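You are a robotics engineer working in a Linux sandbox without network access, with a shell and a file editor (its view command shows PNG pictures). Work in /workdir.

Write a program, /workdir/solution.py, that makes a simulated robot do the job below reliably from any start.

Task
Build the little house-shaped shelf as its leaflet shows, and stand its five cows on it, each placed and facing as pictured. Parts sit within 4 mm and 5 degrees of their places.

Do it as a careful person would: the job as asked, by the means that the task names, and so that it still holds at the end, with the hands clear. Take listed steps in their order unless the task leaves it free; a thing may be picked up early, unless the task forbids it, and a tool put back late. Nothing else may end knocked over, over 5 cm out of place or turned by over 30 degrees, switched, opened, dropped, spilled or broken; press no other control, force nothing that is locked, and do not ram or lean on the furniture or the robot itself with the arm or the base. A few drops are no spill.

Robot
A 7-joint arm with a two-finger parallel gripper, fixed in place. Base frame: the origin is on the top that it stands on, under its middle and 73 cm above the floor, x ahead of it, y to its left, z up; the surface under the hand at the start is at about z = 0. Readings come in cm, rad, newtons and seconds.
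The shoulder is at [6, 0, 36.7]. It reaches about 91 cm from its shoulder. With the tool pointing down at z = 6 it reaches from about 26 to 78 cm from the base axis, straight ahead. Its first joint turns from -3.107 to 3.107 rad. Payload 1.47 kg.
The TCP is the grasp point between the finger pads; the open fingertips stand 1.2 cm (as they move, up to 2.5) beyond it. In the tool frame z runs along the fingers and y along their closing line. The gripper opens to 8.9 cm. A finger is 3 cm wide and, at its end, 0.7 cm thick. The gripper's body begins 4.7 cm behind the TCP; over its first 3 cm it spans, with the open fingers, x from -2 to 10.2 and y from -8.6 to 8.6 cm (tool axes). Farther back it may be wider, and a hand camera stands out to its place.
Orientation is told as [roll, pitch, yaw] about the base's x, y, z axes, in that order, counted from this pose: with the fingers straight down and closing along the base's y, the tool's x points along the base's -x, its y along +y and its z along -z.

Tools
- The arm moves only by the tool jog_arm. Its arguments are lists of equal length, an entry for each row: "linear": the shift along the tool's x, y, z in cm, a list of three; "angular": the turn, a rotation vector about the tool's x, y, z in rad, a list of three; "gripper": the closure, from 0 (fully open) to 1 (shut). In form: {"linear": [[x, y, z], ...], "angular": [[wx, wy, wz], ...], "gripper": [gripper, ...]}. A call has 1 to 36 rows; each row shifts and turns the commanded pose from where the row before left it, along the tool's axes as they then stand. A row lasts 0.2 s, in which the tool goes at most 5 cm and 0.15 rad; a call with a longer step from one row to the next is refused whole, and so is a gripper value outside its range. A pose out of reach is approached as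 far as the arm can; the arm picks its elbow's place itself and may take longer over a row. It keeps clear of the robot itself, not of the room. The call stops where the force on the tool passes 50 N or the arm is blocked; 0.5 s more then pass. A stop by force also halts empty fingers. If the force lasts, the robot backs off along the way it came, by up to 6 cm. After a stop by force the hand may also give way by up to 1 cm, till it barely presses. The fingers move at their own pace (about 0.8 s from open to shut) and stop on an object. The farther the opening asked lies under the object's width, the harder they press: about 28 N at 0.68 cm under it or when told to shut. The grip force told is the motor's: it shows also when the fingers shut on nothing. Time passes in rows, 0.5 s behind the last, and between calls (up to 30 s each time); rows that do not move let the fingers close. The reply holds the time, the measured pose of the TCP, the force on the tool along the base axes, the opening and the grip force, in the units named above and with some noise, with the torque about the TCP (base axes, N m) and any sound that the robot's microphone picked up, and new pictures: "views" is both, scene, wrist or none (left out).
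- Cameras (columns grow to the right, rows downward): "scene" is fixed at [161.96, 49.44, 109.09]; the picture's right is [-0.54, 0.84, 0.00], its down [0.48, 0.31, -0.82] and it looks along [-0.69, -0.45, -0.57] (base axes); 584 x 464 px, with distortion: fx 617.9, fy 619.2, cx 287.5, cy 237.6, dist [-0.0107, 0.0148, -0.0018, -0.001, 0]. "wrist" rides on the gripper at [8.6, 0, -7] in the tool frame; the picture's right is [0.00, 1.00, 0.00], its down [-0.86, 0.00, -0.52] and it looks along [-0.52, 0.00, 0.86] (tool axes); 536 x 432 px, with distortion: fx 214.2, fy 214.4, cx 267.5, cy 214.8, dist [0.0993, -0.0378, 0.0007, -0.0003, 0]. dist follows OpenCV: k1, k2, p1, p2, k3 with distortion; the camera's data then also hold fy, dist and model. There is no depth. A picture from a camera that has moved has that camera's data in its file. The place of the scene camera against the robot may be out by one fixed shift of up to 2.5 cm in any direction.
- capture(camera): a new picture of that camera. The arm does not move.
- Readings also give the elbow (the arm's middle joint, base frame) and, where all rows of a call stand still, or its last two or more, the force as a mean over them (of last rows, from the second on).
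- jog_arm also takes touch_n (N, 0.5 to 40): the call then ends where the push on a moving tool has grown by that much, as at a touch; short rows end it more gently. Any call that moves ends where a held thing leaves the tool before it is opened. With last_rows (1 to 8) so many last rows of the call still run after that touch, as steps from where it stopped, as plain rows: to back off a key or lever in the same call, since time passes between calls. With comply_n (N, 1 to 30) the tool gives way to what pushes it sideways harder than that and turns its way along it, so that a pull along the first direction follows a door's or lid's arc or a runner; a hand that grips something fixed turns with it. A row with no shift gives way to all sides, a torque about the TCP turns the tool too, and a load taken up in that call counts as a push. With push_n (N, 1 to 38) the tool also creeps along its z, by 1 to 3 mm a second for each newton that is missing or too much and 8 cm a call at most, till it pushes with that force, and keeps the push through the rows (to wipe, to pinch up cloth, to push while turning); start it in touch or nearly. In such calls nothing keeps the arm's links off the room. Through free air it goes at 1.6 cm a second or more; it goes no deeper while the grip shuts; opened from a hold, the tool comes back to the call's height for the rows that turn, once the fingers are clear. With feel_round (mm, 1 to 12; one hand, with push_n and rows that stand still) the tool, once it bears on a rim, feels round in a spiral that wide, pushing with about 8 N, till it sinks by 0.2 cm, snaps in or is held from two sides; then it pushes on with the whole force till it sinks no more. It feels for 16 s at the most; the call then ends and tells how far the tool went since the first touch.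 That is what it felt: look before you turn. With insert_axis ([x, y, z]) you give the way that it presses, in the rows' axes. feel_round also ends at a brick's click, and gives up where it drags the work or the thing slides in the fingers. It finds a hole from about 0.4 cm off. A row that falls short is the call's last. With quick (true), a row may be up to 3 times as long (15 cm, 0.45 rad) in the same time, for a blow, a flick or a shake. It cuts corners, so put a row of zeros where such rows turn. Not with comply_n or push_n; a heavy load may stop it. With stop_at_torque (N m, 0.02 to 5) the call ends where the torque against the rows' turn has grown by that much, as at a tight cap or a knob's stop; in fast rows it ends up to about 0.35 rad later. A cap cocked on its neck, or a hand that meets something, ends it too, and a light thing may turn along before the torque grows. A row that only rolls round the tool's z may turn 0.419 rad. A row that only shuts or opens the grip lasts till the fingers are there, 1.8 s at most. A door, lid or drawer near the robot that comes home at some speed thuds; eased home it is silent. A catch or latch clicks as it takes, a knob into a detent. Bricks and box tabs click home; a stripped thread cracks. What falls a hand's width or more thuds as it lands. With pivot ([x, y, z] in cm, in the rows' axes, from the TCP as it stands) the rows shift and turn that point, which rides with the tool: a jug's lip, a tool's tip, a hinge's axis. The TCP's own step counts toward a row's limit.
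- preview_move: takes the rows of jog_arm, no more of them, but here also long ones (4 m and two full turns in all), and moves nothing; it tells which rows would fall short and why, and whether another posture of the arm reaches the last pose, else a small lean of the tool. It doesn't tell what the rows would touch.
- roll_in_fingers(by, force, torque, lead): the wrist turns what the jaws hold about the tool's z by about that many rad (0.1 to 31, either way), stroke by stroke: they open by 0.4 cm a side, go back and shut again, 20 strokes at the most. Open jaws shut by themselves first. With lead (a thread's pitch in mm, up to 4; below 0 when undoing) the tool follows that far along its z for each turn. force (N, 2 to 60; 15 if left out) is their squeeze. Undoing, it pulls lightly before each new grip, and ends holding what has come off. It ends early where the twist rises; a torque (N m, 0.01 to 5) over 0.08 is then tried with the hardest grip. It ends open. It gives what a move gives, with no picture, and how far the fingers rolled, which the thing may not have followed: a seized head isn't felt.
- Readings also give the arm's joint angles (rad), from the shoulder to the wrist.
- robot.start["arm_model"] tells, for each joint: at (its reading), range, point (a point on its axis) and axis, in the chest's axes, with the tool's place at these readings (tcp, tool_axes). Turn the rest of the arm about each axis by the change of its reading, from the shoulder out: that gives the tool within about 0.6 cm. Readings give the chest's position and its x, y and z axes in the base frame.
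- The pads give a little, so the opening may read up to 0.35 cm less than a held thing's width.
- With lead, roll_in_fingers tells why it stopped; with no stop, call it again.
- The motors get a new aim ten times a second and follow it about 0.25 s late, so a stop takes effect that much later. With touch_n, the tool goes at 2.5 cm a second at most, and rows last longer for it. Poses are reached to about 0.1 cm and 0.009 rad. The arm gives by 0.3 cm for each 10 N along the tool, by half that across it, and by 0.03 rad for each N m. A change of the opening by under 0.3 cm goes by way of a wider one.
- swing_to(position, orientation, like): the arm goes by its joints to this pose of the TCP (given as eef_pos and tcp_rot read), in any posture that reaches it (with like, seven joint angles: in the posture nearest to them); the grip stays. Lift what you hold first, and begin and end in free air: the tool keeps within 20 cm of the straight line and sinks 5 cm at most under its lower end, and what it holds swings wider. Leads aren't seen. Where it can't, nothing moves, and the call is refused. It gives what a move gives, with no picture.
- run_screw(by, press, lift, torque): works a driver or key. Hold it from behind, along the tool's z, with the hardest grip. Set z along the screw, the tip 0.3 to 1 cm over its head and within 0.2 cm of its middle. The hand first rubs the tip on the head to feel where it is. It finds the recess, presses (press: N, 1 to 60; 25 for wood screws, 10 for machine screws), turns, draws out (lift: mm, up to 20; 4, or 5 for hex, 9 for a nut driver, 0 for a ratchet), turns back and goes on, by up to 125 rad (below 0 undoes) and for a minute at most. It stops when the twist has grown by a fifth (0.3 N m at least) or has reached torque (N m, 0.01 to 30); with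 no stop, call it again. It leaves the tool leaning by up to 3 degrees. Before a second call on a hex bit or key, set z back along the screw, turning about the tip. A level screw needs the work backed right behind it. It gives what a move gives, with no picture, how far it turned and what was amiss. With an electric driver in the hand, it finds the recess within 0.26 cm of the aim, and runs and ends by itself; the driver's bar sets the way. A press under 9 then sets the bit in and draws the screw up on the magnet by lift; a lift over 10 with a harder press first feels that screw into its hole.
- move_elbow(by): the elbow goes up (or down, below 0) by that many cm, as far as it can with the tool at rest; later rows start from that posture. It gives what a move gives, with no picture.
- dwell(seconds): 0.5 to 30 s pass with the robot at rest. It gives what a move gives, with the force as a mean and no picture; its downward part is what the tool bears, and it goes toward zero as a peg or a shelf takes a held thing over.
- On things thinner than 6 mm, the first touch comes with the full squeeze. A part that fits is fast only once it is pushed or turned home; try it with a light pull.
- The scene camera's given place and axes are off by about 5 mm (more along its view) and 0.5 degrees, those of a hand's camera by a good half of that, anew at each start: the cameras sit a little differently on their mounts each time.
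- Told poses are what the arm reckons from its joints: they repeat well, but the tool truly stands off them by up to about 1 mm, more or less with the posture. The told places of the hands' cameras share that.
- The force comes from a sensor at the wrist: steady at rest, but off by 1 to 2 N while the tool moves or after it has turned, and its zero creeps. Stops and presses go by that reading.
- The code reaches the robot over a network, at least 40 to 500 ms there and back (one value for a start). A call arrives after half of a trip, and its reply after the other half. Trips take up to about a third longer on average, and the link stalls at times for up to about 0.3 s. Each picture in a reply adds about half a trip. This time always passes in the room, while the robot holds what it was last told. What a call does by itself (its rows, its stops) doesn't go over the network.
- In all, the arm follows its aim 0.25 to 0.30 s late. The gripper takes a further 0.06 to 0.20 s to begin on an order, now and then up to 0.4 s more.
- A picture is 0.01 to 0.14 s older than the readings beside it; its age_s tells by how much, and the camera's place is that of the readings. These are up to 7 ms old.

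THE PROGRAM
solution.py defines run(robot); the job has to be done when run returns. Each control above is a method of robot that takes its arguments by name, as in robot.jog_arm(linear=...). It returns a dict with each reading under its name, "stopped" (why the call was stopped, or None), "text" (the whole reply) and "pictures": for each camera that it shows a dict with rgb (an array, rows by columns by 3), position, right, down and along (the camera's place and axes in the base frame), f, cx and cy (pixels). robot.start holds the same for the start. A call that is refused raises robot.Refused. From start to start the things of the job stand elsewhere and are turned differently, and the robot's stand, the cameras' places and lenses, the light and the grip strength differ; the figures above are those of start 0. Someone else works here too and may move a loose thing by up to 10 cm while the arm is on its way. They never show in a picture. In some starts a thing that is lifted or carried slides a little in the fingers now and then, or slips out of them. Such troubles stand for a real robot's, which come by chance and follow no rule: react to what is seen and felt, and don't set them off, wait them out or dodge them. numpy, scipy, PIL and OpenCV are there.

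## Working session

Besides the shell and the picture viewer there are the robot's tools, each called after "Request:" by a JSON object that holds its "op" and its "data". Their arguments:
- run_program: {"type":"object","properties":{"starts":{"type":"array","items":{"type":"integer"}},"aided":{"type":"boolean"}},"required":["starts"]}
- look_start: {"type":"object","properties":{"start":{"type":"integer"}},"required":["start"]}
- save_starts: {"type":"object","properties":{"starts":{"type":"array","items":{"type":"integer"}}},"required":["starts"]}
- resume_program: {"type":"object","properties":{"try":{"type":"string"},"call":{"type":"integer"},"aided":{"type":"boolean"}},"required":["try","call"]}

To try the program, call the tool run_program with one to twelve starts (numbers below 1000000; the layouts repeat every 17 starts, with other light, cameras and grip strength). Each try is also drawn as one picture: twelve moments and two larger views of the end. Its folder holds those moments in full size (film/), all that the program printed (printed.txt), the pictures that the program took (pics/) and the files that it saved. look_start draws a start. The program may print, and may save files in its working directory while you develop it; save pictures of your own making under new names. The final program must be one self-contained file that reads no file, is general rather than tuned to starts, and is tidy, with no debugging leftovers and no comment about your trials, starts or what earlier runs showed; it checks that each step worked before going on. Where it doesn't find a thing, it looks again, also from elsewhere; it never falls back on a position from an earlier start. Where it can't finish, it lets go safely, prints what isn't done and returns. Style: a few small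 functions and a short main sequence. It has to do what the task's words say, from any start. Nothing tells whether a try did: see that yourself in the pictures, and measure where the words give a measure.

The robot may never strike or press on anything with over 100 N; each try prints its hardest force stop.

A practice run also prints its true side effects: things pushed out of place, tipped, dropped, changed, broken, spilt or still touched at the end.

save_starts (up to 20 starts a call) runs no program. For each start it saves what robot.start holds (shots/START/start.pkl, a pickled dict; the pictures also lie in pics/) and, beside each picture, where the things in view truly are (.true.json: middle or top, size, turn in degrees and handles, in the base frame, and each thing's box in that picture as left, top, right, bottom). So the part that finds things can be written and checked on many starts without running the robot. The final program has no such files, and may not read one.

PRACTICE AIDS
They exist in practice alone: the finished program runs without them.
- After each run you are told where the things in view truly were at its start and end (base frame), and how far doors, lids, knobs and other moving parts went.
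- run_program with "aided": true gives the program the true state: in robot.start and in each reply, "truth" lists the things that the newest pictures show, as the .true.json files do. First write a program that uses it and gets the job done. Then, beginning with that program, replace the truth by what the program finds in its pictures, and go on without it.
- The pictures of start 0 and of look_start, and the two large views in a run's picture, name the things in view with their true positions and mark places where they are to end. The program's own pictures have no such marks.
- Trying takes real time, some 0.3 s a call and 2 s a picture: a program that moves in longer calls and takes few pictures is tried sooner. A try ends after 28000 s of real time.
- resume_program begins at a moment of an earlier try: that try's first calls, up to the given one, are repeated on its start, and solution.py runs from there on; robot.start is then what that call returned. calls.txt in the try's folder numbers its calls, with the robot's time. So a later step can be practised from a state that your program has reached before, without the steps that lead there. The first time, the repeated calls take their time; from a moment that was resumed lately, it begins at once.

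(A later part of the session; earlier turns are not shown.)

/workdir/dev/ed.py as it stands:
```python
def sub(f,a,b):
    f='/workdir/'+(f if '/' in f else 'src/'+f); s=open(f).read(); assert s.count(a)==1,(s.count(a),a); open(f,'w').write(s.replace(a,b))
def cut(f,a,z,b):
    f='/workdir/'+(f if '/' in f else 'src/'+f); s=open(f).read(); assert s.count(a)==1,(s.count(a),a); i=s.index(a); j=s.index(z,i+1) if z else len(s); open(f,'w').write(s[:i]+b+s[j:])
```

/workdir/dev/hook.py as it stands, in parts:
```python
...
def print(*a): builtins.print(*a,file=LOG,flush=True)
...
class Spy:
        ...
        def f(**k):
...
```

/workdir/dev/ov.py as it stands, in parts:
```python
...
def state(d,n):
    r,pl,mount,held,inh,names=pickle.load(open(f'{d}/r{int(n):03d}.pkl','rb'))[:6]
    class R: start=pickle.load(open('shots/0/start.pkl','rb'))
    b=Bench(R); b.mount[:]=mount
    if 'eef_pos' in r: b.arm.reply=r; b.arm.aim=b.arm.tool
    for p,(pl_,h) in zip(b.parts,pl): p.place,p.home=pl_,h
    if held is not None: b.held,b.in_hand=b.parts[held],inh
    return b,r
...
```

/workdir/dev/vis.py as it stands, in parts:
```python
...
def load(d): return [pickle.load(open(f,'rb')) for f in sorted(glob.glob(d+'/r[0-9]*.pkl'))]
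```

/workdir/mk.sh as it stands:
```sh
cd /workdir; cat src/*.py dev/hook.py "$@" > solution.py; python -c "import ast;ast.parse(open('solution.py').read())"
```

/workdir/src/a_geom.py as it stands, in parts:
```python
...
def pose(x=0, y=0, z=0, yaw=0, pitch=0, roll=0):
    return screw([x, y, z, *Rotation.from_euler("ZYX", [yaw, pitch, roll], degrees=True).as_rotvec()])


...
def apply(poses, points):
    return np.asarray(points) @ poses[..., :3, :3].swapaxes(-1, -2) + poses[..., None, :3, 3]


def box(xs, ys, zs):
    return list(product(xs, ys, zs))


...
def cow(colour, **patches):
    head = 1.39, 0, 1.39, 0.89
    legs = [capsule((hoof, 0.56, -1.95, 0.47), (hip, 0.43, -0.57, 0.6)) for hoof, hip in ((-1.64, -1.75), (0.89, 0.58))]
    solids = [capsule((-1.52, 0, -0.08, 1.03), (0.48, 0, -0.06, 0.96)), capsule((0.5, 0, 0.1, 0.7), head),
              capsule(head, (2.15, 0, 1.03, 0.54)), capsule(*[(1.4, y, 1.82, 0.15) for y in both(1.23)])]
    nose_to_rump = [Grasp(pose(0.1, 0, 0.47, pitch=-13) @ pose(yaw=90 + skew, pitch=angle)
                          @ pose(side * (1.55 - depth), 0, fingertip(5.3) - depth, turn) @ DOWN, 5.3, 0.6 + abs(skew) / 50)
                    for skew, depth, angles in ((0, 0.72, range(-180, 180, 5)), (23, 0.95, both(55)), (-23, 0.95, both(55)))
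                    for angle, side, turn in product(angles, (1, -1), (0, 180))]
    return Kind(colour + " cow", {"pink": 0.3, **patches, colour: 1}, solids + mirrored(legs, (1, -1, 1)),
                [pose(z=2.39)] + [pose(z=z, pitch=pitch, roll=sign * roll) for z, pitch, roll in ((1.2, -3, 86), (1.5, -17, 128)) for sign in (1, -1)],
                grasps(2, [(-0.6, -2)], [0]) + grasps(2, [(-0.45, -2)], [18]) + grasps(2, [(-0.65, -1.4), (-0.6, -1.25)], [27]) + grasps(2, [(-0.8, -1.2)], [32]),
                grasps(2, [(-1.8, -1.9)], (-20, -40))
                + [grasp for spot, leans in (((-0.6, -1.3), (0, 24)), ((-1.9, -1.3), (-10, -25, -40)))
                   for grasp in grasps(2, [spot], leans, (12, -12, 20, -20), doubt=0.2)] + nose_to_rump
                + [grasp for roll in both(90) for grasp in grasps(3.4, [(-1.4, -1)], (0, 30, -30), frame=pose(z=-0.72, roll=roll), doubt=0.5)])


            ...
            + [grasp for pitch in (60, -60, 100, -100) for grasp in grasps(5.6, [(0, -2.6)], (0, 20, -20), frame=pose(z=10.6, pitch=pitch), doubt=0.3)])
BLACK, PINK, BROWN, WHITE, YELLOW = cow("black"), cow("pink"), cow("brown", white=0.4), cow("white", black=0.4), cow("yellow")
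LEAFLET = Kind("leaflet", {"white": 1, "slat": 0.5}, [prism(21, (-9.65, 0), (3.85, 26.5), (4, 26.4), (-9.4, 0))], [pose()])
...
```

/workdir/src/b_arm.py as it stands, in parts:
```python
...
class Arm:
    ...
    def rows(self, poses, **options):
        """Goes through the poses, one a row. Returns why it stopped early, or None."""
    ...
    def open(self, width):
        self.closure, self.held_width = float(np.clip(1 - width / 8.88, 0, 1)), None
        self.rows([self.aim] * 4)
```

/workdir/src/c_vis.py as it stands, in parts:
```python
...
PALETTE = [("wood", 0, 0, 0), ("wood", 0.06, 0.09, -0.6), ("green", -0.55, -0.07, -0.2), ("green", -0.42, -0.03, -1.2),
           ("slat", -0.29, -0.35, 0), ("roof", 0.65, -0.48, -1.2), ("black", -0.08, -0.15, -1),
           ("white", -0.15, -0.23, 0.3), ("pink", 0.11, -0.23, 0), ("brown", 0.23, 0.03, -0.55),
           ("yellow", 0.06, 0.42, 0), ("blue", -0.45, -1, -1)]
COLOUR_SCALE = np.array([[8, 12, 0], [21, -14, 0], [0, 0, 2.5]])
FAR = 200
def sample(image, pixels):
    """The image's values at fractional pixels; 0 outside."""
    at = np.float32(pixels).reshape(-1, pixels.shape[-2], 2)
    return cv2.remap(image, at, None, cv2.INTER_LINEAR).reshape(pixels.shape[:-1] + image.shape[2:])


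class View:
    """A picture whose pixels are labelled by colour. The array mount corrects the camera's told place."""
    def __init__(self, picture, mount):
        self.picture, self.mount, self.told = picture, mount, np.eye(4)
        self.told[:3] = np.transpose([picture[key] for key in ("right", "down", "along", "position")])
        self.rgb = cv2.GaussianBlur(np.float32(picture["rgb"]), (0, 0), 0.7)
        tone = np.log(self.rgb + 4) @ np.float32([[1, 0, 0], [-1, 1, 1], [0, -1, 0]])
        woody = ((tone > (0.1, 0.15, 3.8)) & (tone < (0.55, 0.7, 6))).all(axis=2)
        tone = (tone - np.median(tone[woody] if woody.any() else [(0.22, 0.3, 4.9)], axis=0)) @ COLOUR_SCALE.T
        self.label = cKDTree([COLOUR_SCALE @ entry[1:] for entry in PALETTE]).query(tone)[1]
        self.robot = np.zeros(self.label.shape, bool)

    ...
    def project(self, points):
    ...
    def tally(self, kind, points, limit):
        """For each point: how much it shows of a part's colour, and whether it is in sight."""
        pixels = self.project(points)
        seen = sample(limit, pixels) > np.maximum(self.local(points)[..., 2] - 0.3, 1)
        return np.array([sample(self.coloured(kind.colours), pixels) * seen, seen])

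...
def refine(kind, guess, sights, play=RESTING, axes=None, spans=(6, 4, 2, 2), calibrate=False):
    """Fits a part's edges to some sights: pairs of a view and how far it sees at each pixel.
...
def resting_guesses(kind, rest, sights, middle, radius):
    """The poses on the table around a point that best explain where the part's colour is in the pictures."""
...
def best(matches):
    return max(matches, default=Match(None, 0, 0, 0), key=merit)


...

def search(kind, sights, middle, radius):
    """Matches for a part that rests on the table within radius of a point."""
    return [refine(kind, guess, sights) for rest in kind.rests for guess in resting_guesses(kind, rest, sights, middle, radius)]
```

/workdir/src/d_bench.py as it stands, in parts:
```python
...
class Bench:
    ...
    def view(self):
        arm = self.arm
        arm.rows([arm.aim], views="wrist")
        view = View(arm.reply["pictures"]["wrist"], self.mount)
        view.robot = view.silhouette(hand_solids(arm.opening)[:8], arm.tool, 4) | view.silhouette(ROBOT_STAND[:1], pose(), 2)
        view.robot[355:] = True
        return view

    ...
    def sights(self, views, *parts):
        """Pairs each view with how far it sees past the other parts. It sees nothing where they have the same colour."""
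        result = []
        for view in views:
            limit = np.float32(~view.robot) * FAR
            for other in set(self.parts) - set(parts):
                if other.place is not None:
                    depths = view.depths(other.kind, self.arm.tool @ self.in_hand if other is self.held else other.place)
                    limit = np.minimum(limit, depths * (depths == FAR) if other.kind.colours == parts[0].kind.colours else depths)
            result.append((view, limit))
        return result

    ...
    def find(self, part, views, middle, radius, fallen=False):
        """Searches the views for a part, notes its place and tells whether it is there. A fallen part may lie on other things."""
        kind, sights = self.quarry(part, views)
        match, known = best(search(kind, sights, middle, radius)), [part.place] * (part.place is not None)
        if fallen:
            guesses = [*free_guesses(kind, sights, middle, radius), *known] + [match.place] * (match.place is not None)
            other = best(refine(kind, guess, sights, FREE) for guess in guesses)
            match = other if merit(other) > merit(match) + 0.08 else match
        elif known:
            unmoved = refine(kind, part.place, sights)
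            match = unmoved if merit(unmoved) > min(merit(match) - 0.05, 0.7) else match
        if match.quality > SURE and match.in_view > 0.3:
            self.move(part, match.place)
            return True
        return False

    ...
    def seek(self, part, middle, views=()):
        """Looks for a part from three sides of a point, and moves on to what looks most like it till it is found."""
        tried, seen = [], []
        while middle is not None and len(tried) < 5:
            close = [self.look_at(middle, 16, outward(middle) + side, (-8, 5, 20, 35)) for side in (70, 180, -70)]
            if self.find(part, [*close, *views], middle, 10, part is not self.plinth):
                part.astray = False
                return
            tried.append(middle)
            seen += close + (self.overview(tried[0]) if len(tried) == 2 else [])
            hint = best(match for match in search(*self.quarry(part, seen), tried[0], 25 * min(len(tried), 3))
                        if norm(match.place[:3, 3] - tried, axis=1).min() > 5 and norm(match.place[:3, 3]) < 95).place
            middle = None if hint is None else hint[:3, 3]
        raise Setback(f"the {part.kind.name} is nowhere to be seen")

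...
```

```bash
cd /workdir && cat > dev/tc.py <<'E'
# cow colours at true places, in survey views
import sys,time; A=sys.argv[1:]; __name__='x'
exec(open('dev/ov.py').read()); np.set_printoptions(suppress=True,precision=2,linewidth=200)
LAY=pickle.load(open('dev/layouts.pkl','rb')); rows=[]
for d in A:
    ns=[f[-7:-4] for f in sorted(glob.glob(d+'/r[0-9]*.pkl'))][:8 if d[5:8]>'008' else 4]; b,_=state(d,sorted(glob.glob(d+'/r[0-9]*.pkl'))[9][-7:-4]) if d[5:8]>'008' else state('runs/011_start6',sorted(glob.glob('runs/011_start6/r[0-9]*.pkl'))[0][-7:-4])
    b.held=None; b.arm.rows=lambda *a,**k:None; V=[]; tr=LAY[int(d.split('start')[1])%17]; o=[]; ims=[]
    for n in ns:
        r=pickle.load(open(f'{d}/r{n}.pkl','rb')); b.arm.reply=r if isinstance(r,dict) else r[0]; V.append(b.view())
    for p in b.parts[10:]:
        t=[t for t in tr if p.kind.name in t['name']][0]; p.place=pose(*t['centre'][:2],2.39,t['yaw'])
    for p in b.parts[10:]:
        L=[];T=[]; S=b.sights(V,p); p.place=refine(p.kind,p.place,S).place; P=apply(p.place,p.kind.probes*[.9,.3,.8]); vs=[]
        for v,lim in S:
            u=np.int32(np.round(v.project(P)[v.tally(p.kind,P,lim)[1]>0])); 
            if len(u)<60: continue
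            L+=[PALETTE[i][0] for i in v.label[u[:,1],u[:,0]]]; tone = np.log(v.rgb + 4) @ np.float32([[1, 0, 0], [-1, 1, 1], [0, -1, 0]]); woody = ((tone > (0.1, 0.15, 3.8)) & (tone < (0.55, 0.7, 6))).all(axis=2); W=np.median(tone[woody],0)
            T+=list(tone[u[:,1],u[:,0]]-W); vs.append((np.ptp(u,axis=0).max(),v,u))
        _,v,u=max(vs,key=lambda x:x[0]); ims.append(cv2.resize(cv2.getRectSubPix(v.picture['rgb'][...,::-1].copy(),(50,50),tuple(u.mean(0))),(100,100)))
        from collections import Counter
        o.append('%s %s'%(np.median(T,0),','.join('%s%d'%(k[:3],100*c/len(L)) for k,c in Counter(L).most_common(2))))
    print(d[5:],W,*o); rows.append(np.hstack(ims))
while len(rows)%3: rows.append(rows[0]*0)
cv2.imwrite('v/a.png',np.vstack([np.hstack(rows[i:i+3]) for i in range(0,len(rows),3)]))
E
python dev/tc.py runs/013_start{2,3,7,8,10,14} runs/012_start{0,1,6,13} runs/007_start4 runs/008_start{5,9,12,15}
```

```text
013_start2 [0.24 0.35 5.13] [ 0.11  0.53 -0.07] yel90,woo7 [ 0.14 -0.2   0.08] pin86,whi9 [ 0.21  0.02 -0.7 ] bro74,whi12 [-0.16 -0.22  0.39] whi90,bla4 [-0.11 -0.21 -1.05] bla87,whi6
013_start3 [0.24 0.35 4.92] [0.07 0.49 0.1 ] yel99,woo0 [ 0.09 -0.27  0.12] pin95,bro4 [ 0.21  0.02 -0.59] bro64,woo17 [-0.14 -0.23  0.19] whi84,bla14 [-0.06 -0.15 -0.9 ] bla75,woo9
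013_start7 [0.18 0.26 4.79] [ 0.09  0.47 -0.12] yel100 [ 0.13 -0.25  0.01] pin97,bro2 [ 0.2  0.  -0.6] bro69,whi17 [-0.14 -0.22  0.19] whi74,bla24 [-0.13 -0.26 -0.9 ] bla87,whi11
013_start8 [0.29 0.36 4.72] [0.05 0.44 0.03] yel84,woo8 [ 0.16 -0.17 -0.05] pin89,bro9 [ 0.18 -0.   -0.77] bro73,whi15 [-0.14 -0.21  0.17] whi81,bla10 [-0.12 -0.23 -1.08] bla95,whi2Traceback (most recent call last):
  File "/workdir/dev/tc.py", line 17, in <module>
    L+=[PALETTE[i][0] for i in v.label[u[:,1],u[:,0]]]; tone = np.log(v.rgb + 4) @ np.float32([[1, 0, 0], [-1, 1, 1], [0, -1, 0]]); woody = ((tone > (0.1, 0.15, 3.8)) & (tone < (0.55, 0.7, 6))).all(axis=2); W=np.median(tone[woody],0)
                               ~~~~~~~^^^^^^^^^^^^^^^
IndexError: index 536 is out of bounds for axis 1 with size 536
```

View /workdir/v/a.png

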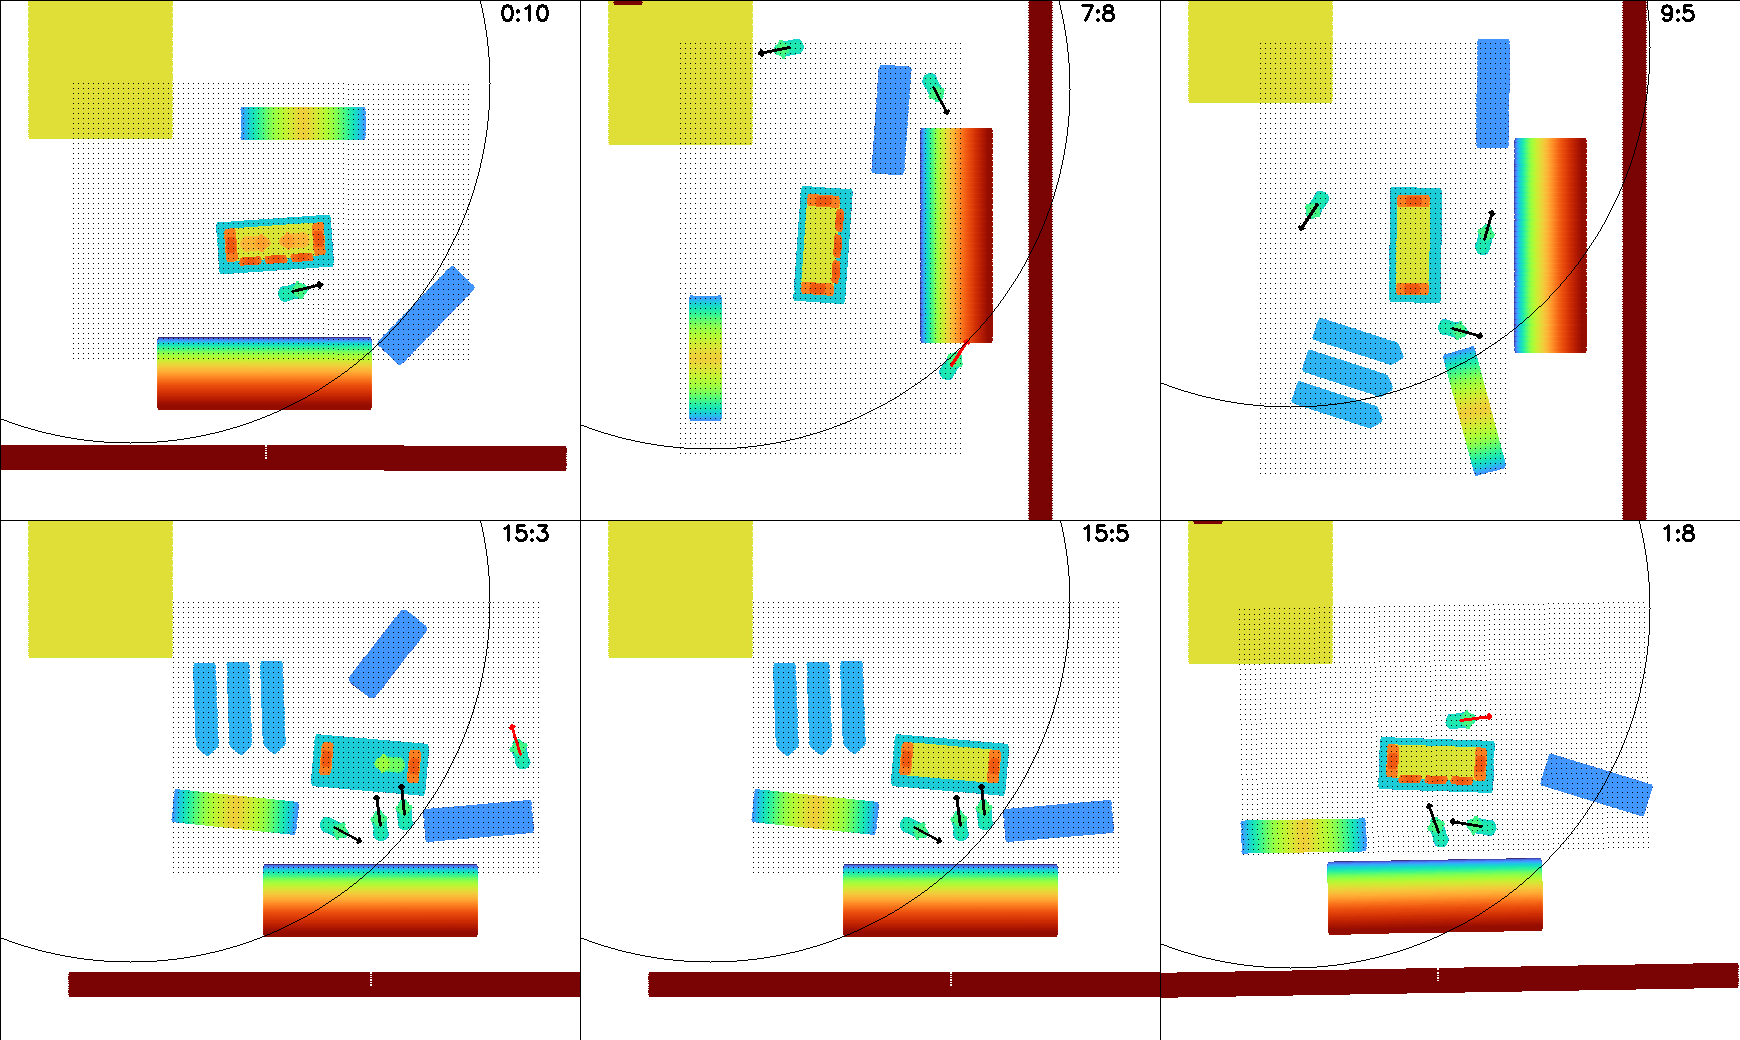

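```bash
cd /workdir && sed -i 's/{"pink": 0.3, \*\*patches/{"pink": 0.15, **patches/; s/white=0.4)/white=0.15)/; s/black=0.4)/black=0.15)/' src/a_geom.py && sed -i 's/u=np.int32(np.round(v.project(P)\[v.tally(p.kind,P,lim)\[1\]>0\]));/u=np.int32(np.clip(np.round(v.project(P)[v.tally(p.kind,P,lim)[1]>0]),0,(535,431)));/' dev/tc.py && export OMP_NUM_THREADS=1 && (python dev/tv.py runs/007_start4 runs/013_start8 runs/012_start6 & python dev/tc.py runs/013_start{10,14} runs/012_start{0,1,6,13} runs/007_start4 runs/008_start{5,9,12,15}; wait)
```

```text
013_start10 [0.19 0.31 4.93] [ 0.09  0.5  -0.06] yel87,woo8 [ 0.15 -0.2  -0.15] pin99,bro0 [ 0.21  0.01 -0.58] bro75,whi12 [-0.15 -0.24  0.35] whi92,bla7 [-0.1  -0.2  -1.18] bla93,whi3
013_start14 [0.23 0.34 4.87] [ 0.1   0.52 -0.1 ] yel89,woo8 [ 0.13 -0.21 -0.07] pin95,bro3 [ 0.22  0.03 -0.63] bro66,whi18 [-0.14 -0.22  0.28] whi89,bla10 [-0.08 -0.18 -1.2 ] bla90,pin6
012_start0 [0.23 0.39 4.87] [0.08 0.52 0.03] yel99,woo0 [ 0.15 -0.22 -0.14] pin98,bro1 [ 0.24  0.08 -0.73] bro77,whi11 [-0.14 -0.19  0.31] whi72,woo14 [-0.1  -0.2  -0.87] bla76,whi14
012_start1 [0.18 0.26 4.94] [0.07 0.45 0.06] yel93,woo4 [ 0.11 -0.24  0.12] pin97,bro2 [ 0.21  0.03 -0.78] bro77,pin7 [-0.14 -0.22  0.29] whi91,bla6 [-0.08 -0.19 -1.15] bla94,whi4
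012_start6 [0.22 0.33 5.07] [0.07 0.48 0.04] yel91,woo5 [ 0.12 -0.21 -0.03] pin98,whi0 [ 0.23  0.06 -1.03] bro93,woo5 [-0.14 -0.23  0.3 ] whi94,bla5 [-0.12 -0.25 -0.88] bla94,whi4
012_start13 [0.22 0.3  4.66] [ 0.09  0.51 -0.06] yel99,woo0 [ 0.12 -0.23 -0.03] pin98,woo1 [ 0.21  0.04 -0.67] bro72,whi11 [-0.16 -0.25  0.31] whi92,bla7 [-0.11 -0.22 -1.05] bla87,pin6
007_start4 [0.24 0.31 5.04] [0.09 0.5  0.04] yel98,woo1 [ 0.19 -0.13 -0.12] pin79,bro20 [ 0.28  0.11 -0.36] bro76,woo15 [-0.08 -0.14  0.21] whi61,woo36 [-0.04 -0.14 -1.01] bla80,woo7
008_start5 [0.25 0.27 4.9 ] [0.07 0.48 0.12] yel98,woo1 [ 0.11 -0.25  0.05] pin100 [ 0.24  0.07 -0.76] bro80,whi8 [-0.15 -0.23  0.3 ] whi94,bla5 [-0.11 -0.24 -1.07] bla99,whi0
008_start9 [0.26 0.33 4.74] [0.07 0.47 0.23] yel99,woo0 [ 0.14 -0.23 -0.19] pin100 [ 0.24  0.04 -0.51] bro79,whi11 [-0.15 -0.24  0.34] whi93,bla5 [-0.12 -0.25 -0.96] bla91,whi8
008_start12 [0.17 0.28 4.98] [0.06 0.45 0.12] yel92,woo7 [ 0.1  -0.21  0.04] pin95,woo5 [ 0.15 -0.04 -0.34] bro60,woo19 [-0.15 -0.23  0.33] whi91,woo4 [-0.08 -0.18 -1.04] bla87,pin6
008_start15 [0.26 0.29 4.95] [ 0.09  0.51 -0.03] yel90,woo8 [ 0.14 -0.18 -0.15] pin88,bro7 [ 0.23  0.02 -0.48] bro73,whi13 [-0.13 -0.2   0.22] whi86,bla7 [-0.08 -0.21 -1.24] bla88,roo7
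007_start4 35 leafl q0.33 v0.61 e0.2 0 up1 z0.0 | cuts 0.74 0.05 | pink  q0.55 v1.00 e0.3 -2 up1 z2.4 | brown q0.78 v0.67 e23.8 105 up1 z2.4 | white q0.59 v0.71 e19.1 -109 up-1 z1.5 | black q0.62 v1.00 e0.2 -2 up1 z2.4
013_start8 63 cuts 0.75 0.06 | yello q0.66 v1.00 e0.1 1 up1 z2.4 | pink  q0.63 v1.00 e0.1 -0 up1 z2.4 | brown q0.64 v1.00 e0.1 -1 up1 z2.4
012_start6 59 cuts 0.75 0.07 | yello q0.69 v1.00 e0.1 -1 up1 z2.4 | pink  q0.68 v1.00 e0.1 -0 up1 z2.4 | brown q0.57 v1.00 e0.2 2 up1 z2.4
```

```bash
cd /workdir && cat > /tmp/w.py <<'E'
__name__='x'
exec(open('dev/ov.py').read()); np.set_printoptions(suppress=True,precision=2,linewidth=200); ims=[]
for f in sorted(glob.glob('runs/007_start4/r[0-9]*.pkl'))[:4]:
    r=pickle.load(open(f,'rb')); v=View(r['pictures']['wrist'],np.zeros(6))
    tone = np.log(v.rgb + 4) @ np.float32([[1, 0, 0], [-1, 1, 1], [0, -1, 0]]); woody = ((tone > (0.1, 0.15, 3.8)) & (tone < (0.55, 0.7, 6))).all(axis=2); print(np.median(tone[woody],0))
    C=np.uint8([(90,130,170),(60,90,120),(0,160,0),(0,90,0),(255,200,150),(0,0,160),(0,0,0),(255,255,255),(200,150,255),(0,80,255),(0,255,255),(255,0,0)])
    ims.append(np.vstack([r['pictures']['wrist']['rgb'][:360,:,::-1],C[v.label][:360]]))
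cv2.imwrite('v/a.png',np.hstack(ims[1:]))
E
python /tmp/w.py
```

```text
[0.26 0.35 4.77]
[0.26 0.34 5.  ]
[0.23 0.3  5.03]
[0.24 0.31 5.04]
```

View /workdir/v/a.png

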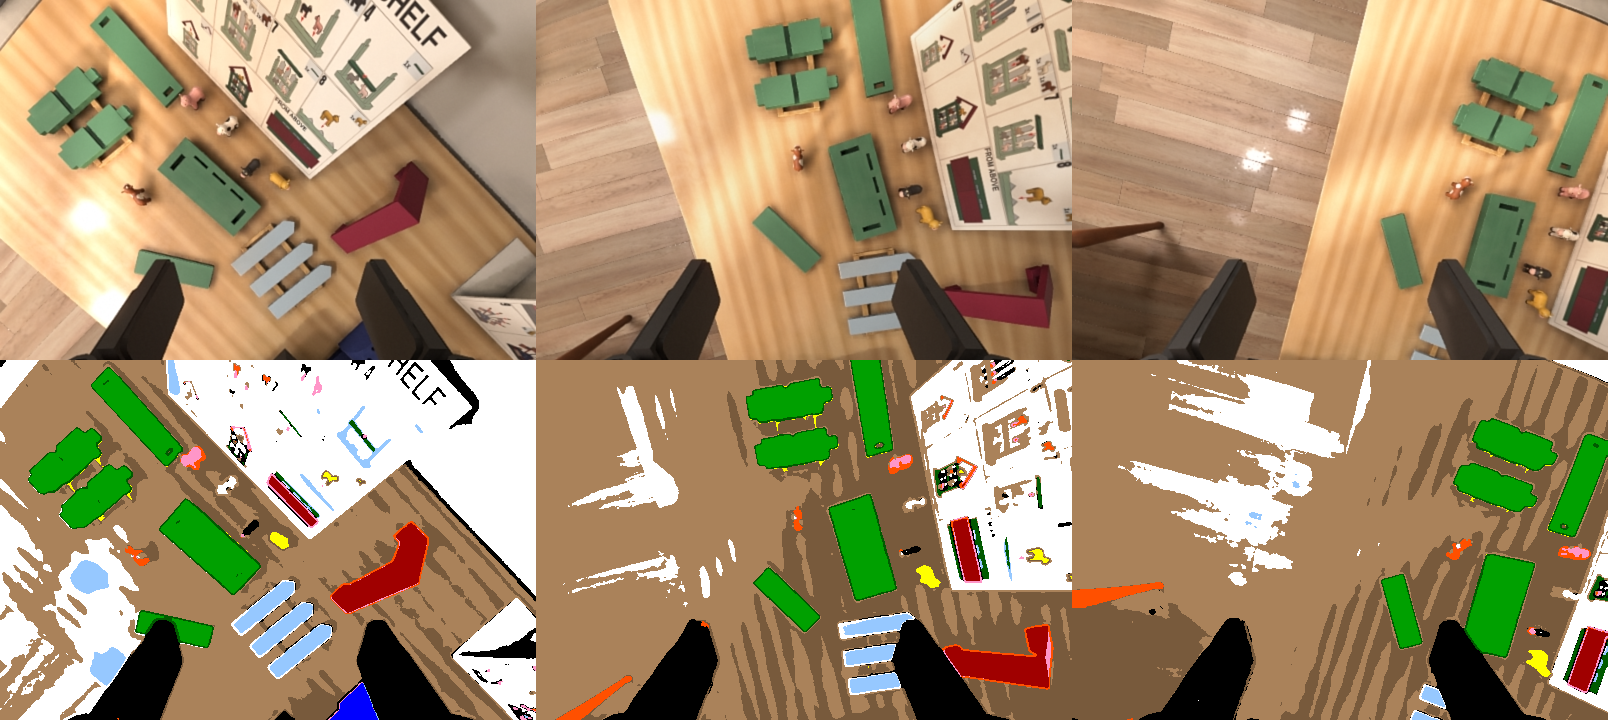

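```bash
cd /workdir && cat > /tmp/w.py <<'E'
__name__='x'
exec(open('dev/ov.py').read()); np.set_printoptions(suppress=True,precision=2,linewidth=200); ims=[]
LAY=pickle.load(open('dev/layouts.pkl','rb'))
for d in '013_start8 013_start10 013_start14 013_start2 013_start3 013_start7 012_start0 012_start1 012_start6 012_start13 007_start4 008_start12 008_start5 008_start15'.split():
  A=[]; mid=np.array([t for t in LAY[int(d.split('start')[1])] if 'green pl' in t['name']][0]['centre'])
  for f in sorted(glob.glob('runs/%s/r[0-9]*.pkl'%d))[:60]:
    r=pickle.load(open(f,'rb')); r=r if isinstance(r,dict) else r[0]
    if 'wrist' not in r['pictures']: continue
    v=View(r['pictures']['wrist'],np.zeros(6))
    tone = np.log(v.rgb + 4) @ np.float32([[1, 0, 0], [-1, 1, 1], [0, -1, 0]]); woody = ((tone > (0.1, 0.15, 3.8)) & (tone < (0.55, 0.7, 6))).all(axis=2)
    t=sample(tone,v.project(np.array(box(range(-25,26),range(-25,26),[-1]))+mid)); t=t[((t > (0.1, 0.15, 3.8)) & (t < (0.55, 0.7, 6))).all(1)]
    if (v.label==2).sum()>500 and len(t)>30: A.append(np.r_[np.median(tone[woody],0),np.median(t,0),np.median(tone[v.label==2],0)])
  A=np.array(A); print(d,len(A),np.median(A,0),A.std(0))
E
python /tmp/w.py
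```

```text
013_start8 60 [ 0.26  0.3   4.73  0.26  0.3   4.78 -0.3   0.29  4.16] [0.02 0.04 0.11 0.03 0.05 0.12 0.02 0.04 0.36]
013_start10 26 [ 0.19  0.3   4.93  0.19  0.31  4.92 -0.4   0.23  4.59] [0.01 0.02 0.12 0.01 0.02 0.11 0.02 0.03 0.24]
013_start14 28 [ 0.21  0.32  4.96  0.22  0.32  4.93 -0.37  0.25  4.63] [0.01 0.02 0.12 0.01 0.02 0.09 0.03 0.02 0.2 ]
013_start2 23 [ 0.23  0.33  5.07  0.24  0.35  5.12 -0.34  0.27  4.84] [0.01 0.02 0.14 0.01 0.02 0.12 0.03 0.02 0.18]
013_start3 34 [ 0.24  0.36  4.92  0.25  0.36  4.88 -0.34  0.3   4.63] [0.02 0.03 0.09 0.02 0.03 0.14 0.02 0.02 0.24]
013_start7 23 [ 0.19  0.26  4.78  0.19  0.27  4.81 -0.4   0.18  4.5 ] [0.01 0.01 0.08 0.01 0.01 0.11 0.02 0.02 0.18]
012_start0 60 [ 0.21  0.35  4.95  0.22  0.36  4.91 -0.36  0.29  4.72] [0.02 0.03 0.12 0.01 0.02 0.12 0.02 0.02 0.16]
012_start1 40 [ 0.18  0.24  4.97  0.18  0.26  4.98 -0.41  0.16  4.69] [0.01 0.01 0.11 0.01 0.01 0.08 0.02 0.02 0.18]
012_start6 33 [ 0.22  0.31  5.04  0.22  0.32  5.04 -0.35  0.24  4.74] [0.01 0.02 0.09 0.01 0.02 0.08 0.04 0.02 0.42]
012_start13 46 [ 0.21  0.3   4.66  0.22  0.3   4.67 -0.39  0.22  4.34] [0.02 0.02 0.14 0.01 0.02 0.13 0.03 0.03 0.26]
007_start4 9 [ 0.26  0.34  5.02  0.27  0.36  4.96 -0.25  0.3   4.87] [0.02 0.03 0.11 0.01 0.03 0.04 0.03 0.02 0.07]
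008_start12 20 [ 0.17  0.29  5.02  0.17  0.3   4.98 -0.43  0.23  4.75] [0.01 0.02 0.09 0.01 0.02 0.09 0.03 0.02 0.1 ]
008_start5 20 [ 0.25  0.27  4.88  0.25  0.28  4.83 -0.33  0.2   4.57] [0.01 0.03 0.13 0.01 0.03 0.1  0.04 0.02 0.09]
008_start15 9 [ 0.27  0.31  4.86  0.27  0.31  4.88 -0.28  0.23  4.76] [0.01 0.02 0.11 0.   0.01 0.06 0.04 0.01 0.05]
```

```bash
cd /workdir/dev && cat > p.py <<'E'
from ed import *
f='c_vis.py'
cut(f,'        tone = (tone - np.median(','        self.label =','''        wood = np.median(tone[woody], axis=0) if woody.any() else np.array([0.22, 0.3, 4.9])
        green = (abs(tone - wood - (-0.55, -0.07, -0.2)) < (0.15, 0.15, 0.5)).all(axis=2)
        if green.sum() > 500:
            wood[:2] = 0.4 * wood[:2] + 0.6 * (np.median(tone[green], axis=0)[:2] + (0.57, 0.07))
''')
sub(f,'.query(tone)[1]','.query((tone - wood) @ COLOUR_SCALE.T)[1]')
cut(f,'def search(',None,'''def search(kind, sights, middle, radius, fallen=False):
    """Matches for a part that rests on the table within radius of a point."""
    return [refine(kind, guess, sights) for rest in kind.rests[:1 if kind.is_cow and not fallen else None]
            for guess in resting_guesses(kind, rest, sights, middle, radius)]


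''')
f='d_bench.py'
sub(f,'best(search(kind, sights, middle, radius)),','best(search(kind, sights, middle, radius, fallen)),')
sub(f,'25 * min(len(tried), 3))','25 * min(len(tried), 3), True)')
sub(f,'''                    limit = np.minimum(limit, depths * (depths == FAR) if other.kind.colours == parts[0].kind.colours else depths)''','''                    alike = other.kind.colours == parts[0].kind.colours or other.kind.is_cow and parts[0].kind.is_cow
                    limit = np.minimum(limit, depths * (depths == FAR) if alike else depths)''')
sub(f,'It sees nothing where they have the same colour.','It sees nothing where they look alike.')
E
python p.py; cd ..; sh mk.sh; export OMP_NUM_THREADS=1; (python dev/tv.py runs/007_start4 runs/013_start3  & python dev/tv.py runs/008_start{12,15} ; wait)
```

```text
008_start12 21 cuts 0.74 0.14 | brown q0.67 v1.00 e0.4 -1 up1 z2.4
007_start4 21 leafl q0.32 v0.60 e0.3 -0 up1 z0.0 | cuts 0.74 0.05 | pink  q0.58 v1.00 e0.3 -1 up1 z2.4 | white q0.64 v1.00 e0.2 -1 up1 z2.4 | black q0.67 v1.00 e0.2 -1 up1 z2.4
008_start15 21 leafl q0.85 v0.51 e28.0 6 up1 z-0.1 | cuts 0.74 0.06 | yello q0.62 v1.00 e0.5 4 up1 z2.4 | pink  q0.56 v1.00 e0.6 1 up1 z2.4
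013_start3 36 cuts 0.75 0.03 | brown q0.58 v1.00 e0.1 0 up1 z2.4 | black q0.49 v1.00 e0.0 -1 up1 z2.4
```

Request:
{"op": "run_program", "data": {"starts": [0,1,2,3,4,15], "aided": true}}

```text
start 0: the program ran to its end; ended at 1597 s after 780 calls; force stops 0; side effects: none; picture: runs/015_start0/film.png
truly, at the start (base frame, cm): green plinth middle [35.0, -32.1, 1.1], turned -176.0 degrees; grooved side board middle [65.0, -19.9, 1.7], turned 108.0 degrees; grooved side board middle [56.4, -22.6, 1.7], turned 108.0 degrees; pointed back slat middle [16.3, -21.3, 1.3], turned -157.0 degrees; pointed back slat middle [10.1, -23.9, 1.3], turned -157.0 degrees; pointed back slat middle [3.9, -26.5, 1.3], turned -157.0 degrees; sliding shelf board middle [41.1, -13.5, 0.5], turned 135.0 degrees; slotted top board middle [65.2, -46.3, 0.5], turned 46.0 degrees; gable roof middle [7.1, -43.2, 5.6], turned -170.0 degrees; little black cow middle [51.0, -39.6, 2.4], turned -162.0 degrees; little pink cow middle [50.0, -46.3, 2.4], turned 62.0 degrees; little brown cow middle [28.4, -41.9, 2.4], turned 98.0 degrees; little white cow middle [27.0, -16.3, 2.4], turned -102.0 degrees; little yellow cow middle [38.5, -41.6, 2.4], turned 15.0 degrees; cow shelf leaflet middle [32.9, -60.8, 13.3], turned 180.0 degrees; pine batten frame middle [10.0, -23.6, 0.5], turned -157.0 degrees
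truly, at the end (base frame, cm): green plinth middle [35.1, -35.8, 1.1], turned 173.0 degrees; grooved side board middle [26.4, -34.3, 9.4], turned -7.0 degrees; grooved side board middle [43.9, -36.4, 9.4], turned 173.0 degrees; pointed back slat middle [16.3, -21.3, 1.3], turned -157.0 degrees; pointed back slat middle [10.1, -23.9, 1.3], turned -157.0 degrees; pointed back slat middle [3.9, -26.5, 1.3], turned -157.0 degrees; sliding shelf board middle [41.6, -7.9, 0.5], turned 180.0 degrees; slotted top board middle [65.2, -46.3, 0.5], turned 46.0 degrees; gable roof middle [7.1, -43.2, 5.6], turned -170.0 degrees; little black cow middle [39.3, -35.9, 4.6], turned 179.0 degrees; little pink cow middle [31.2, -34.7, 4.6], turned -2.0 degrees; little brown cow middle [28.4, -41.9, 2.4], turned 98.0 degrees; little white cow middle [27.0, -16.3, 2.4], turned -102.0 degrees; little yellow cow middle [38.3, -42.2, 2.4], turned 8.0 degrees; pine batten frame middle [10.0, -23.6, 0.5], turned -157.0 degrees; cow shelf leaflet middle [32.9, -60.8, 13.3], turned 180.0 degrees

start 1: the program ran to its end; ended at 1585 s after 723 calls; force stops 0; side effects: none; picture: runs/015_start1/film.png
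truly, at the start (base frame, cm): green plinth middle [35.3, -31.2, 1.1], turned 178.0 degrees; grooved side board middle [62.3, -15.1, 1.7], turned 101.0 degrees; grooved side board middle [53.5, -16.8, 1.7], turned 101.0 degrees; pointed back slat middle [13.4, -26.2, 1.3], turned 159.0 degrees; pointed back slat middle [7.1, -23.8, 1.3], turned 159.0 degrees; pointed back slat middle [0.9, -21.4, 1.3], turned 159.0 degrees; sliding shelf board middle [33.7, -10.2, 0.5], turned 146.0 degrees; slotted top board middle [67.3, -35.2, 0.5], turned 163.0 degrees; gable roof middle [8.7, -45.4, 5.6], turned -179.0 degrees; little black cow middle [51.5, -39.6, 2.4], turned 62.0 degrees; little pink cow middle [60.2, -46.5, 2.4], turned -165.0 degrees; little brown cow middle [40.1, -22.3, 2.4], turned 7.0 degrees; little white cow middle [35.7, -44.7, 2.4], turned 109.0 degrees; little yellow cow middle [44.3, -43.5, 2.4], turned 170.0 degrees; cow shelf leaflet middle [35.1, -60.3, 13.3], turned -179.0 degrees; pine batten frame middle [7.2, -23.5, 0.5], turned 159.0 degrees
truly, at the end (base frame, cm): green plinth middle [35.2, -32.3, 1.1], turned -177.0 degrees; grooved side board middle [26.4, -32.3, 9.4], turned 4.0 degrees; grooved side board middle [43.9, -31.3, 9.4], turned -177.0 degrees; pointed back slat middle [35.4, -34.8, 11.0], turned 4.0 degrees; pointed back slat middle [30.2, -35.5, 9.3], turned 3.0 degrees; pointed back slat middle [40.5, -34.9, 9.3], turned 3.0 degrees; sliding shelf board middle [35.1, -31.8, 9.1], turned -175.0 degrees; slotted top board middle [67.3, -35.2, 0.5], turned 163.0 degrees; gable roof middle [8.7, -45.4, 5.6], turned -179.0 degrees; little black cow middle [39.0, -31.5, 4.6], turned -175.0 degrees; little pink cow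 middle [31.2, -32.1, 4.6], turned 5.0 degrees; little brown cow middle [40.6, -22.1, 2.4], turned 6.0 degrees; little white cow middle [35.7, -44.7, 2.4], turned 109.0 degrees; little yellow cow middle [44.3, -43.5, 2.4], turned 170.0 degrees; pine batten frame middle [7.2, -23.5, 0.5], turned 159.0 degrees; pine batten frame middle [57.9, -15.8, 0.5], turned -169.0 degrees

start 2: the program ran to its end; ended at 2468 s after 1077 calls; force stops 0; side effects: none; picture: runs/015_start2/film.png
truly, at the start (base frame, cm): green plinth middle [40.3, -26.5, 1.1], turned -171.0 degrees; grooved side board middle [70.5, -13.6, 1.7], turned 90.0 degrees; grooved side board middle [61.5, -13.7, 1.7], turned 90.0 degrees; pointed back slat middle [20.8, -24.7, 1.3], turned 169.0 degrees; pointed back slat middle [14.2, -23.4, 1.3], turned 169.0 degrees; pointed back slat middle [7.6, -22.2, 1.3], turned 169.0 degrees; sliding shelf board middle [35.5, -3.8, 0.5], turned -149.0 degrees; slotted top board middle [73.0, -38.7, 0.5], turned 133.0 degrees; gable roof middle [11.6, -39.0, 5.6], turned 179.0 degrees; little black cow middle [35.0, -38.2, 2.4], turned 90.0 degrees; little pink cow middle [60.6, -27.8, 2.4], turned 86.0 degrees; little brown cow middle [27.9, -38.9, 2.4], turned 90.0 degrees; little white cow middle [39.7, -39.3, 2.4], turned -91.0 degrees; little yellow cow middle [48.8, -37.2, 2.4], turned 82.0 degrees; pine batten frame middle [66.0, -13.5, 0.5], turned -180.0 degrees
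truly, at the end (base frame, cm): green plinth middle [40.3, -26.5, 1.1], turned -171.0 degrees; grooved side board middle [31.5, -27.4, 9.4], turned 9.0 degrees; grooved side board middle [48.9, -24.7, 9.4], turned -171.0 degrees; pointed back slat middle [20.8, -24.7, 1.3], turned 169.0 degrees; pointed back slat middle [14.2, -23.4, 1.3], turned 169.0 degrees; pointed back slat middle [7.6, -22.2, 1.3], turned 169.0 degrees; sliding shelf board middle [35.5, -3.8, 0.5], turned -149.0 degrees; slotted top board middle [73.0, -38.7, 0.5], turned 133.0 degrees; gable roof middle [11.6, -39.0, 5.6], turned 179.0 degrees; little black cow middle [41.1, -12.0, 1.5], turned 173.0 degrees; little pink cow middle [60.6, -27.8, 2.4], turned 86.0 degrees; little brown cow middle [27.9, -38.9, 2.4], turned 90.0 degrees; little white cow middle [39.7, -39.3, 2.4], turned -91.0 degrees; little yellow cow middle [48.8, -37.2, 2.4], turned 82.0 degrees; pine batten frame middle [66.0, -13.5, 0.5], turned -180.0 degrees; pine batten frame middle [14.2, -23.1, 0.5], turned 169.0 degrees

start 3: the program ran to its end; ended at 901 s after 472 calls; force stops 0; side effects: none; picture: runs/015_start3/film.png
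truly, at the start (base frame, cm): green plinth middle [44.6, -27.3, 1.1], turned -177.0 degrees; grooved side board middle [77.6, -17.1, 1.7], turned 103.0 degrees; grooved side board middle [68.8, -19.2, 1.7], turned 103.0 degrees; pointed back slat middle [25.3, -17.7, 1.3], turned -178.0 degrees; pointed back slat middle [18.6, -18.0, 1.3], turned -178.0 degrees; pointed back slat middle [11.9, -18.2, 1.3], turned -178.0 degrees; sliding shelf board middle [55.8, -6.7, 0.5], turned 88.0 degrees; slotted top board middle [74.9, -36.4, 0.5], turned -180.0 degrees; gable roof middle [20.7, -37.4, 5.6], turned -179.0 degrees; little black cow middle [38.1, -3.8, 2.4], turned -32.0 degrees; little pink cow middle [70.6, -45.5, 2.4], turned -150.0 degrees; little brown cow middle [36.5, -17.6, 2.4], turned -145.0 degrees; little white cow middle [37.3, -38.7, 2.4], turned 110.0 degrees; little yellow cow middle [46.3, -39.2, 2.4], turned 1.0 degrees; cow shelf leaflet middle [43.7, -53.9, 13.3], turned -179.0 degrees; pine batten frame middle [18.6, -17.7, 0.5], turned -178.0 degrees
truly, at the end (base frame, cm): green plinth middle [44.7, -27.8, 1.1], turned -175.0 degrees; grooved side board middle [35.9, -28.1, 9.4], turned 5.0 degrees; grooved side board middle [53.5, -25.9, 9.7], turned -175.0 degrees; pointed back slat middle [25.3, -17.7, 1.3], turned -178.0 degrees; pointed back slat middle [18.6, -18.0, 1.3], turned -178.0 degrees; pointed back slat middle [11.9, -18.2, 1.3], turned -178.0 degrees; sliding shelf board middle [52.8, -6.0, 0.5], turned 0.0 degrees; slotted top board middle [74.9, -36.4, 0.5], turned -180.0 degrees; gable roof middle [20.7, -37.4, 5.6], turned -179.0 degrees; little black cow middle [48.4, -26.8, 4.6], turned -172.0 degrees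; little pink cow middle [40.7, -27.6, 4.6], turned 7.0 degrees; little brown cow middle [36.5, -17.6, 2.4], turned -145.0 degrees; little white cow middle [37.3, -38.7, 2.4], turned 110.0 degrees; little yellow cow middle [46.3, -39.2, 2.4], turned 1.0 degrees; pine batten frame middle [18.6, -17.7, 0.5], turned -178.0 degrees; cow shelf leaflet middle [43.7, -53.9, 13.3], turned -179.0 degrees

start 4: the program ran to its end; ended at 1378 s after 659 calls; force stops 0; side effects: none; picture: runs/015_start4/film.png
truly, at the start (base frame, cm): green plinth middle [49.0, -25.3, 1.1], turned -178.0 degrees; grooved side board middle [81.9, -17.7, 1.7], turned 84.0 degrees; grooved side board middle [73.0, -16.8, 1.7], turned 84.0 degrees; pointed back slat middle [31.1, -24.4, 1.3], turned 174.0 degrees; pointed back slat middle [24.4, -23.7, 1.3], turned 174.0 degrees; pointed back slat middle [17.7, -23.1, 1.3], turned 174.0 degrees; sliding shelf board middle [42.1, -5.7, 0.5], turned 31.0 degrees; slotted top board middle [78.0, -34.3, 0.5], turned 177.0 degrees; gable roof middle [18.9, -48.6, 5.6], turned 90.0 degrees; little black cow middle [45.7, -34.8, 2.4], turned 91.0 degrees; little pink cow middle [64.1, -36.5, 2.4], turned 94.0 degrees; little brown cow middle [59.1, -13.2, 2.4], turned -13.0 degrees; little white cow middle [55.2, -37.6, 2.4], turned 91.0 degrees; little yellow cow middle [39.1, -37.4, 2.4], turned -174.0 degrees; starred arch middle [-1.0, -26.0, 3.2], turned -90.0 degrees; pine batten frame middle [24.4, -23.4, 0.5], turned 174.0 degrees
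truly, at the end (base frame, cm): green plinth middle [49.0, -25.3, 1.1], turned -178.0 degrees; grooved side board middle [40.2, -25.1, 9.4], turned 2.0 degrees; grooved side board middle [57.7, -24.5, 9.4], turned -178.0 degrees; pointed back slat middle [31.1, -24.4, 1.3], turned 174.0 degrees; pointed back slat middle [24.4, -23.7, 1.3], turned 174.0 degrees; pointed back slat middle [17.7, -23.1, 1.3], turned 174.0 degrees; sliding shelf board middle [42.1, -5.7, 0.5], turned 31.0 degrees; slotted top board middle [78.0, -34.3, 0.5], turned 177.0 degrees; gable roof middle [18.9, -48.6, 5.6], turned 90.0 degrees; little pink cow middle [64.1, -36.5, 2.4], turned 94.0 degrees; little brown cow middle [59.1, -13.2, 2.4], turned -13.0 degrees; little white cow middle [55.2, -37.6, 2.4], turned 91.0 degrees; little yellow cow middle [39.1, -37.4, 2.4], turned -174.0 degrees; cow shelf leaflet middle [55.7, -52.0, 13.3], turned -179.0 degrees; pine batten frame middle [77.6, -17.2, 0.5], turned 173.0 degrees; pine batten frame middle [24.4, -23.4, 0.5], turned 174.0 degrees

start 15: the program ran to its end; ended at 2742 s after 1480 calls; force stops 0; side effects: none; picture: runs/015_start15/film.png
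truly, at the start (base frame, cm): green plinth middle [54.0, -32.4, 1.1], turned 175.0 degrees; grooved side board middle [82.3, -16.8, 1.7], turned 60.0 degrees; grooved side board middle [74.5, -12.4, 1.7], turned 60.0 degrees; pointed back slat middle [34.6, -20.9, 1.3], turned -178.0 degrees; pointed back slat middle [27.9, -21.1, 1.3], turned -178.0 degrees; pointed back slat middle [21.2, -21.3, 1.3], turned -178.0 degrees; sliding shelf board middle [57.6, -10.2, 0.5], turned 52.0 degrees; slotted top board middle [75.7, -43.6, 0.5], turned -175.0 degrees; gable roof middle [27.0, -41.8, 5.6], turned 174.0 degrees; little black cow middle [21.1, -52.2, 2.4], turned -102.0 degrees; little pink cow middle [84.1, -30.3, 2.4], turned 107.0 degrees; little brown cow middle [46.8, -45.0, 2.4], turned -26.0 degrees; little white cow middle [56.0, -44.6, 2.4], turned 97.0 degrees; little yellow cow middle [60.9, -42.4, 2.4], turned 95.0 degrees; starred arch middle [4.0, -31.0, 3.2], turned -90.0 degrees; red plinth middle [-5.0, -31.0, 0.6], turned -90.0 degrees
truly, at the end (base frame, cm): green plinth middle [54.0, -32.4, 1.1], turned 175.0 degrees; grooved side board middle [45.2, -31.1, 9.4], turned -5.0 degrees; grooved side board middle [62.9, -32.5, 9.4], turned 176.0 degrees; pointed back slat middle [59.0, -35.7, 9.3], turned -5.0 degrees; pointed back slat middle [48.6, -34.9, 9.3], turned -5.0 degrees; pointed back slat middle [53.8, -35.3, 9.3], turned -5.0 degrees; sliding shelf board middle [54.0, -31.7, 9.1], turned -5.0 degrees; slotted top board middle [53.8, -31.8, 17.6], turned 175.0 degrees; gable roof middle [50.0, -13.0, 5.6], turned -150.0 degrees; little black cow middle [58.0, -32.0, 4.6], turned 178.0 degrees; little pink cow middle [50.3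, -31.6, 4.6], turned -2.0 degrees; little brown cow middle [57.8, -32.0, 12.0], turned 177.0 degrees; little white cow middle [49.9, -31.4, 12.0], turned -7.0 degrees; little yellow cow middle [60.9, -42.4, 2.4], turned 95.0 degrees; pine batten frame middle [27.9, -20.8, 0.5], turned -178.0 degrees; pine batten frame middle [79.0, -14.4, 0.5], turned 150.0 degrees
```

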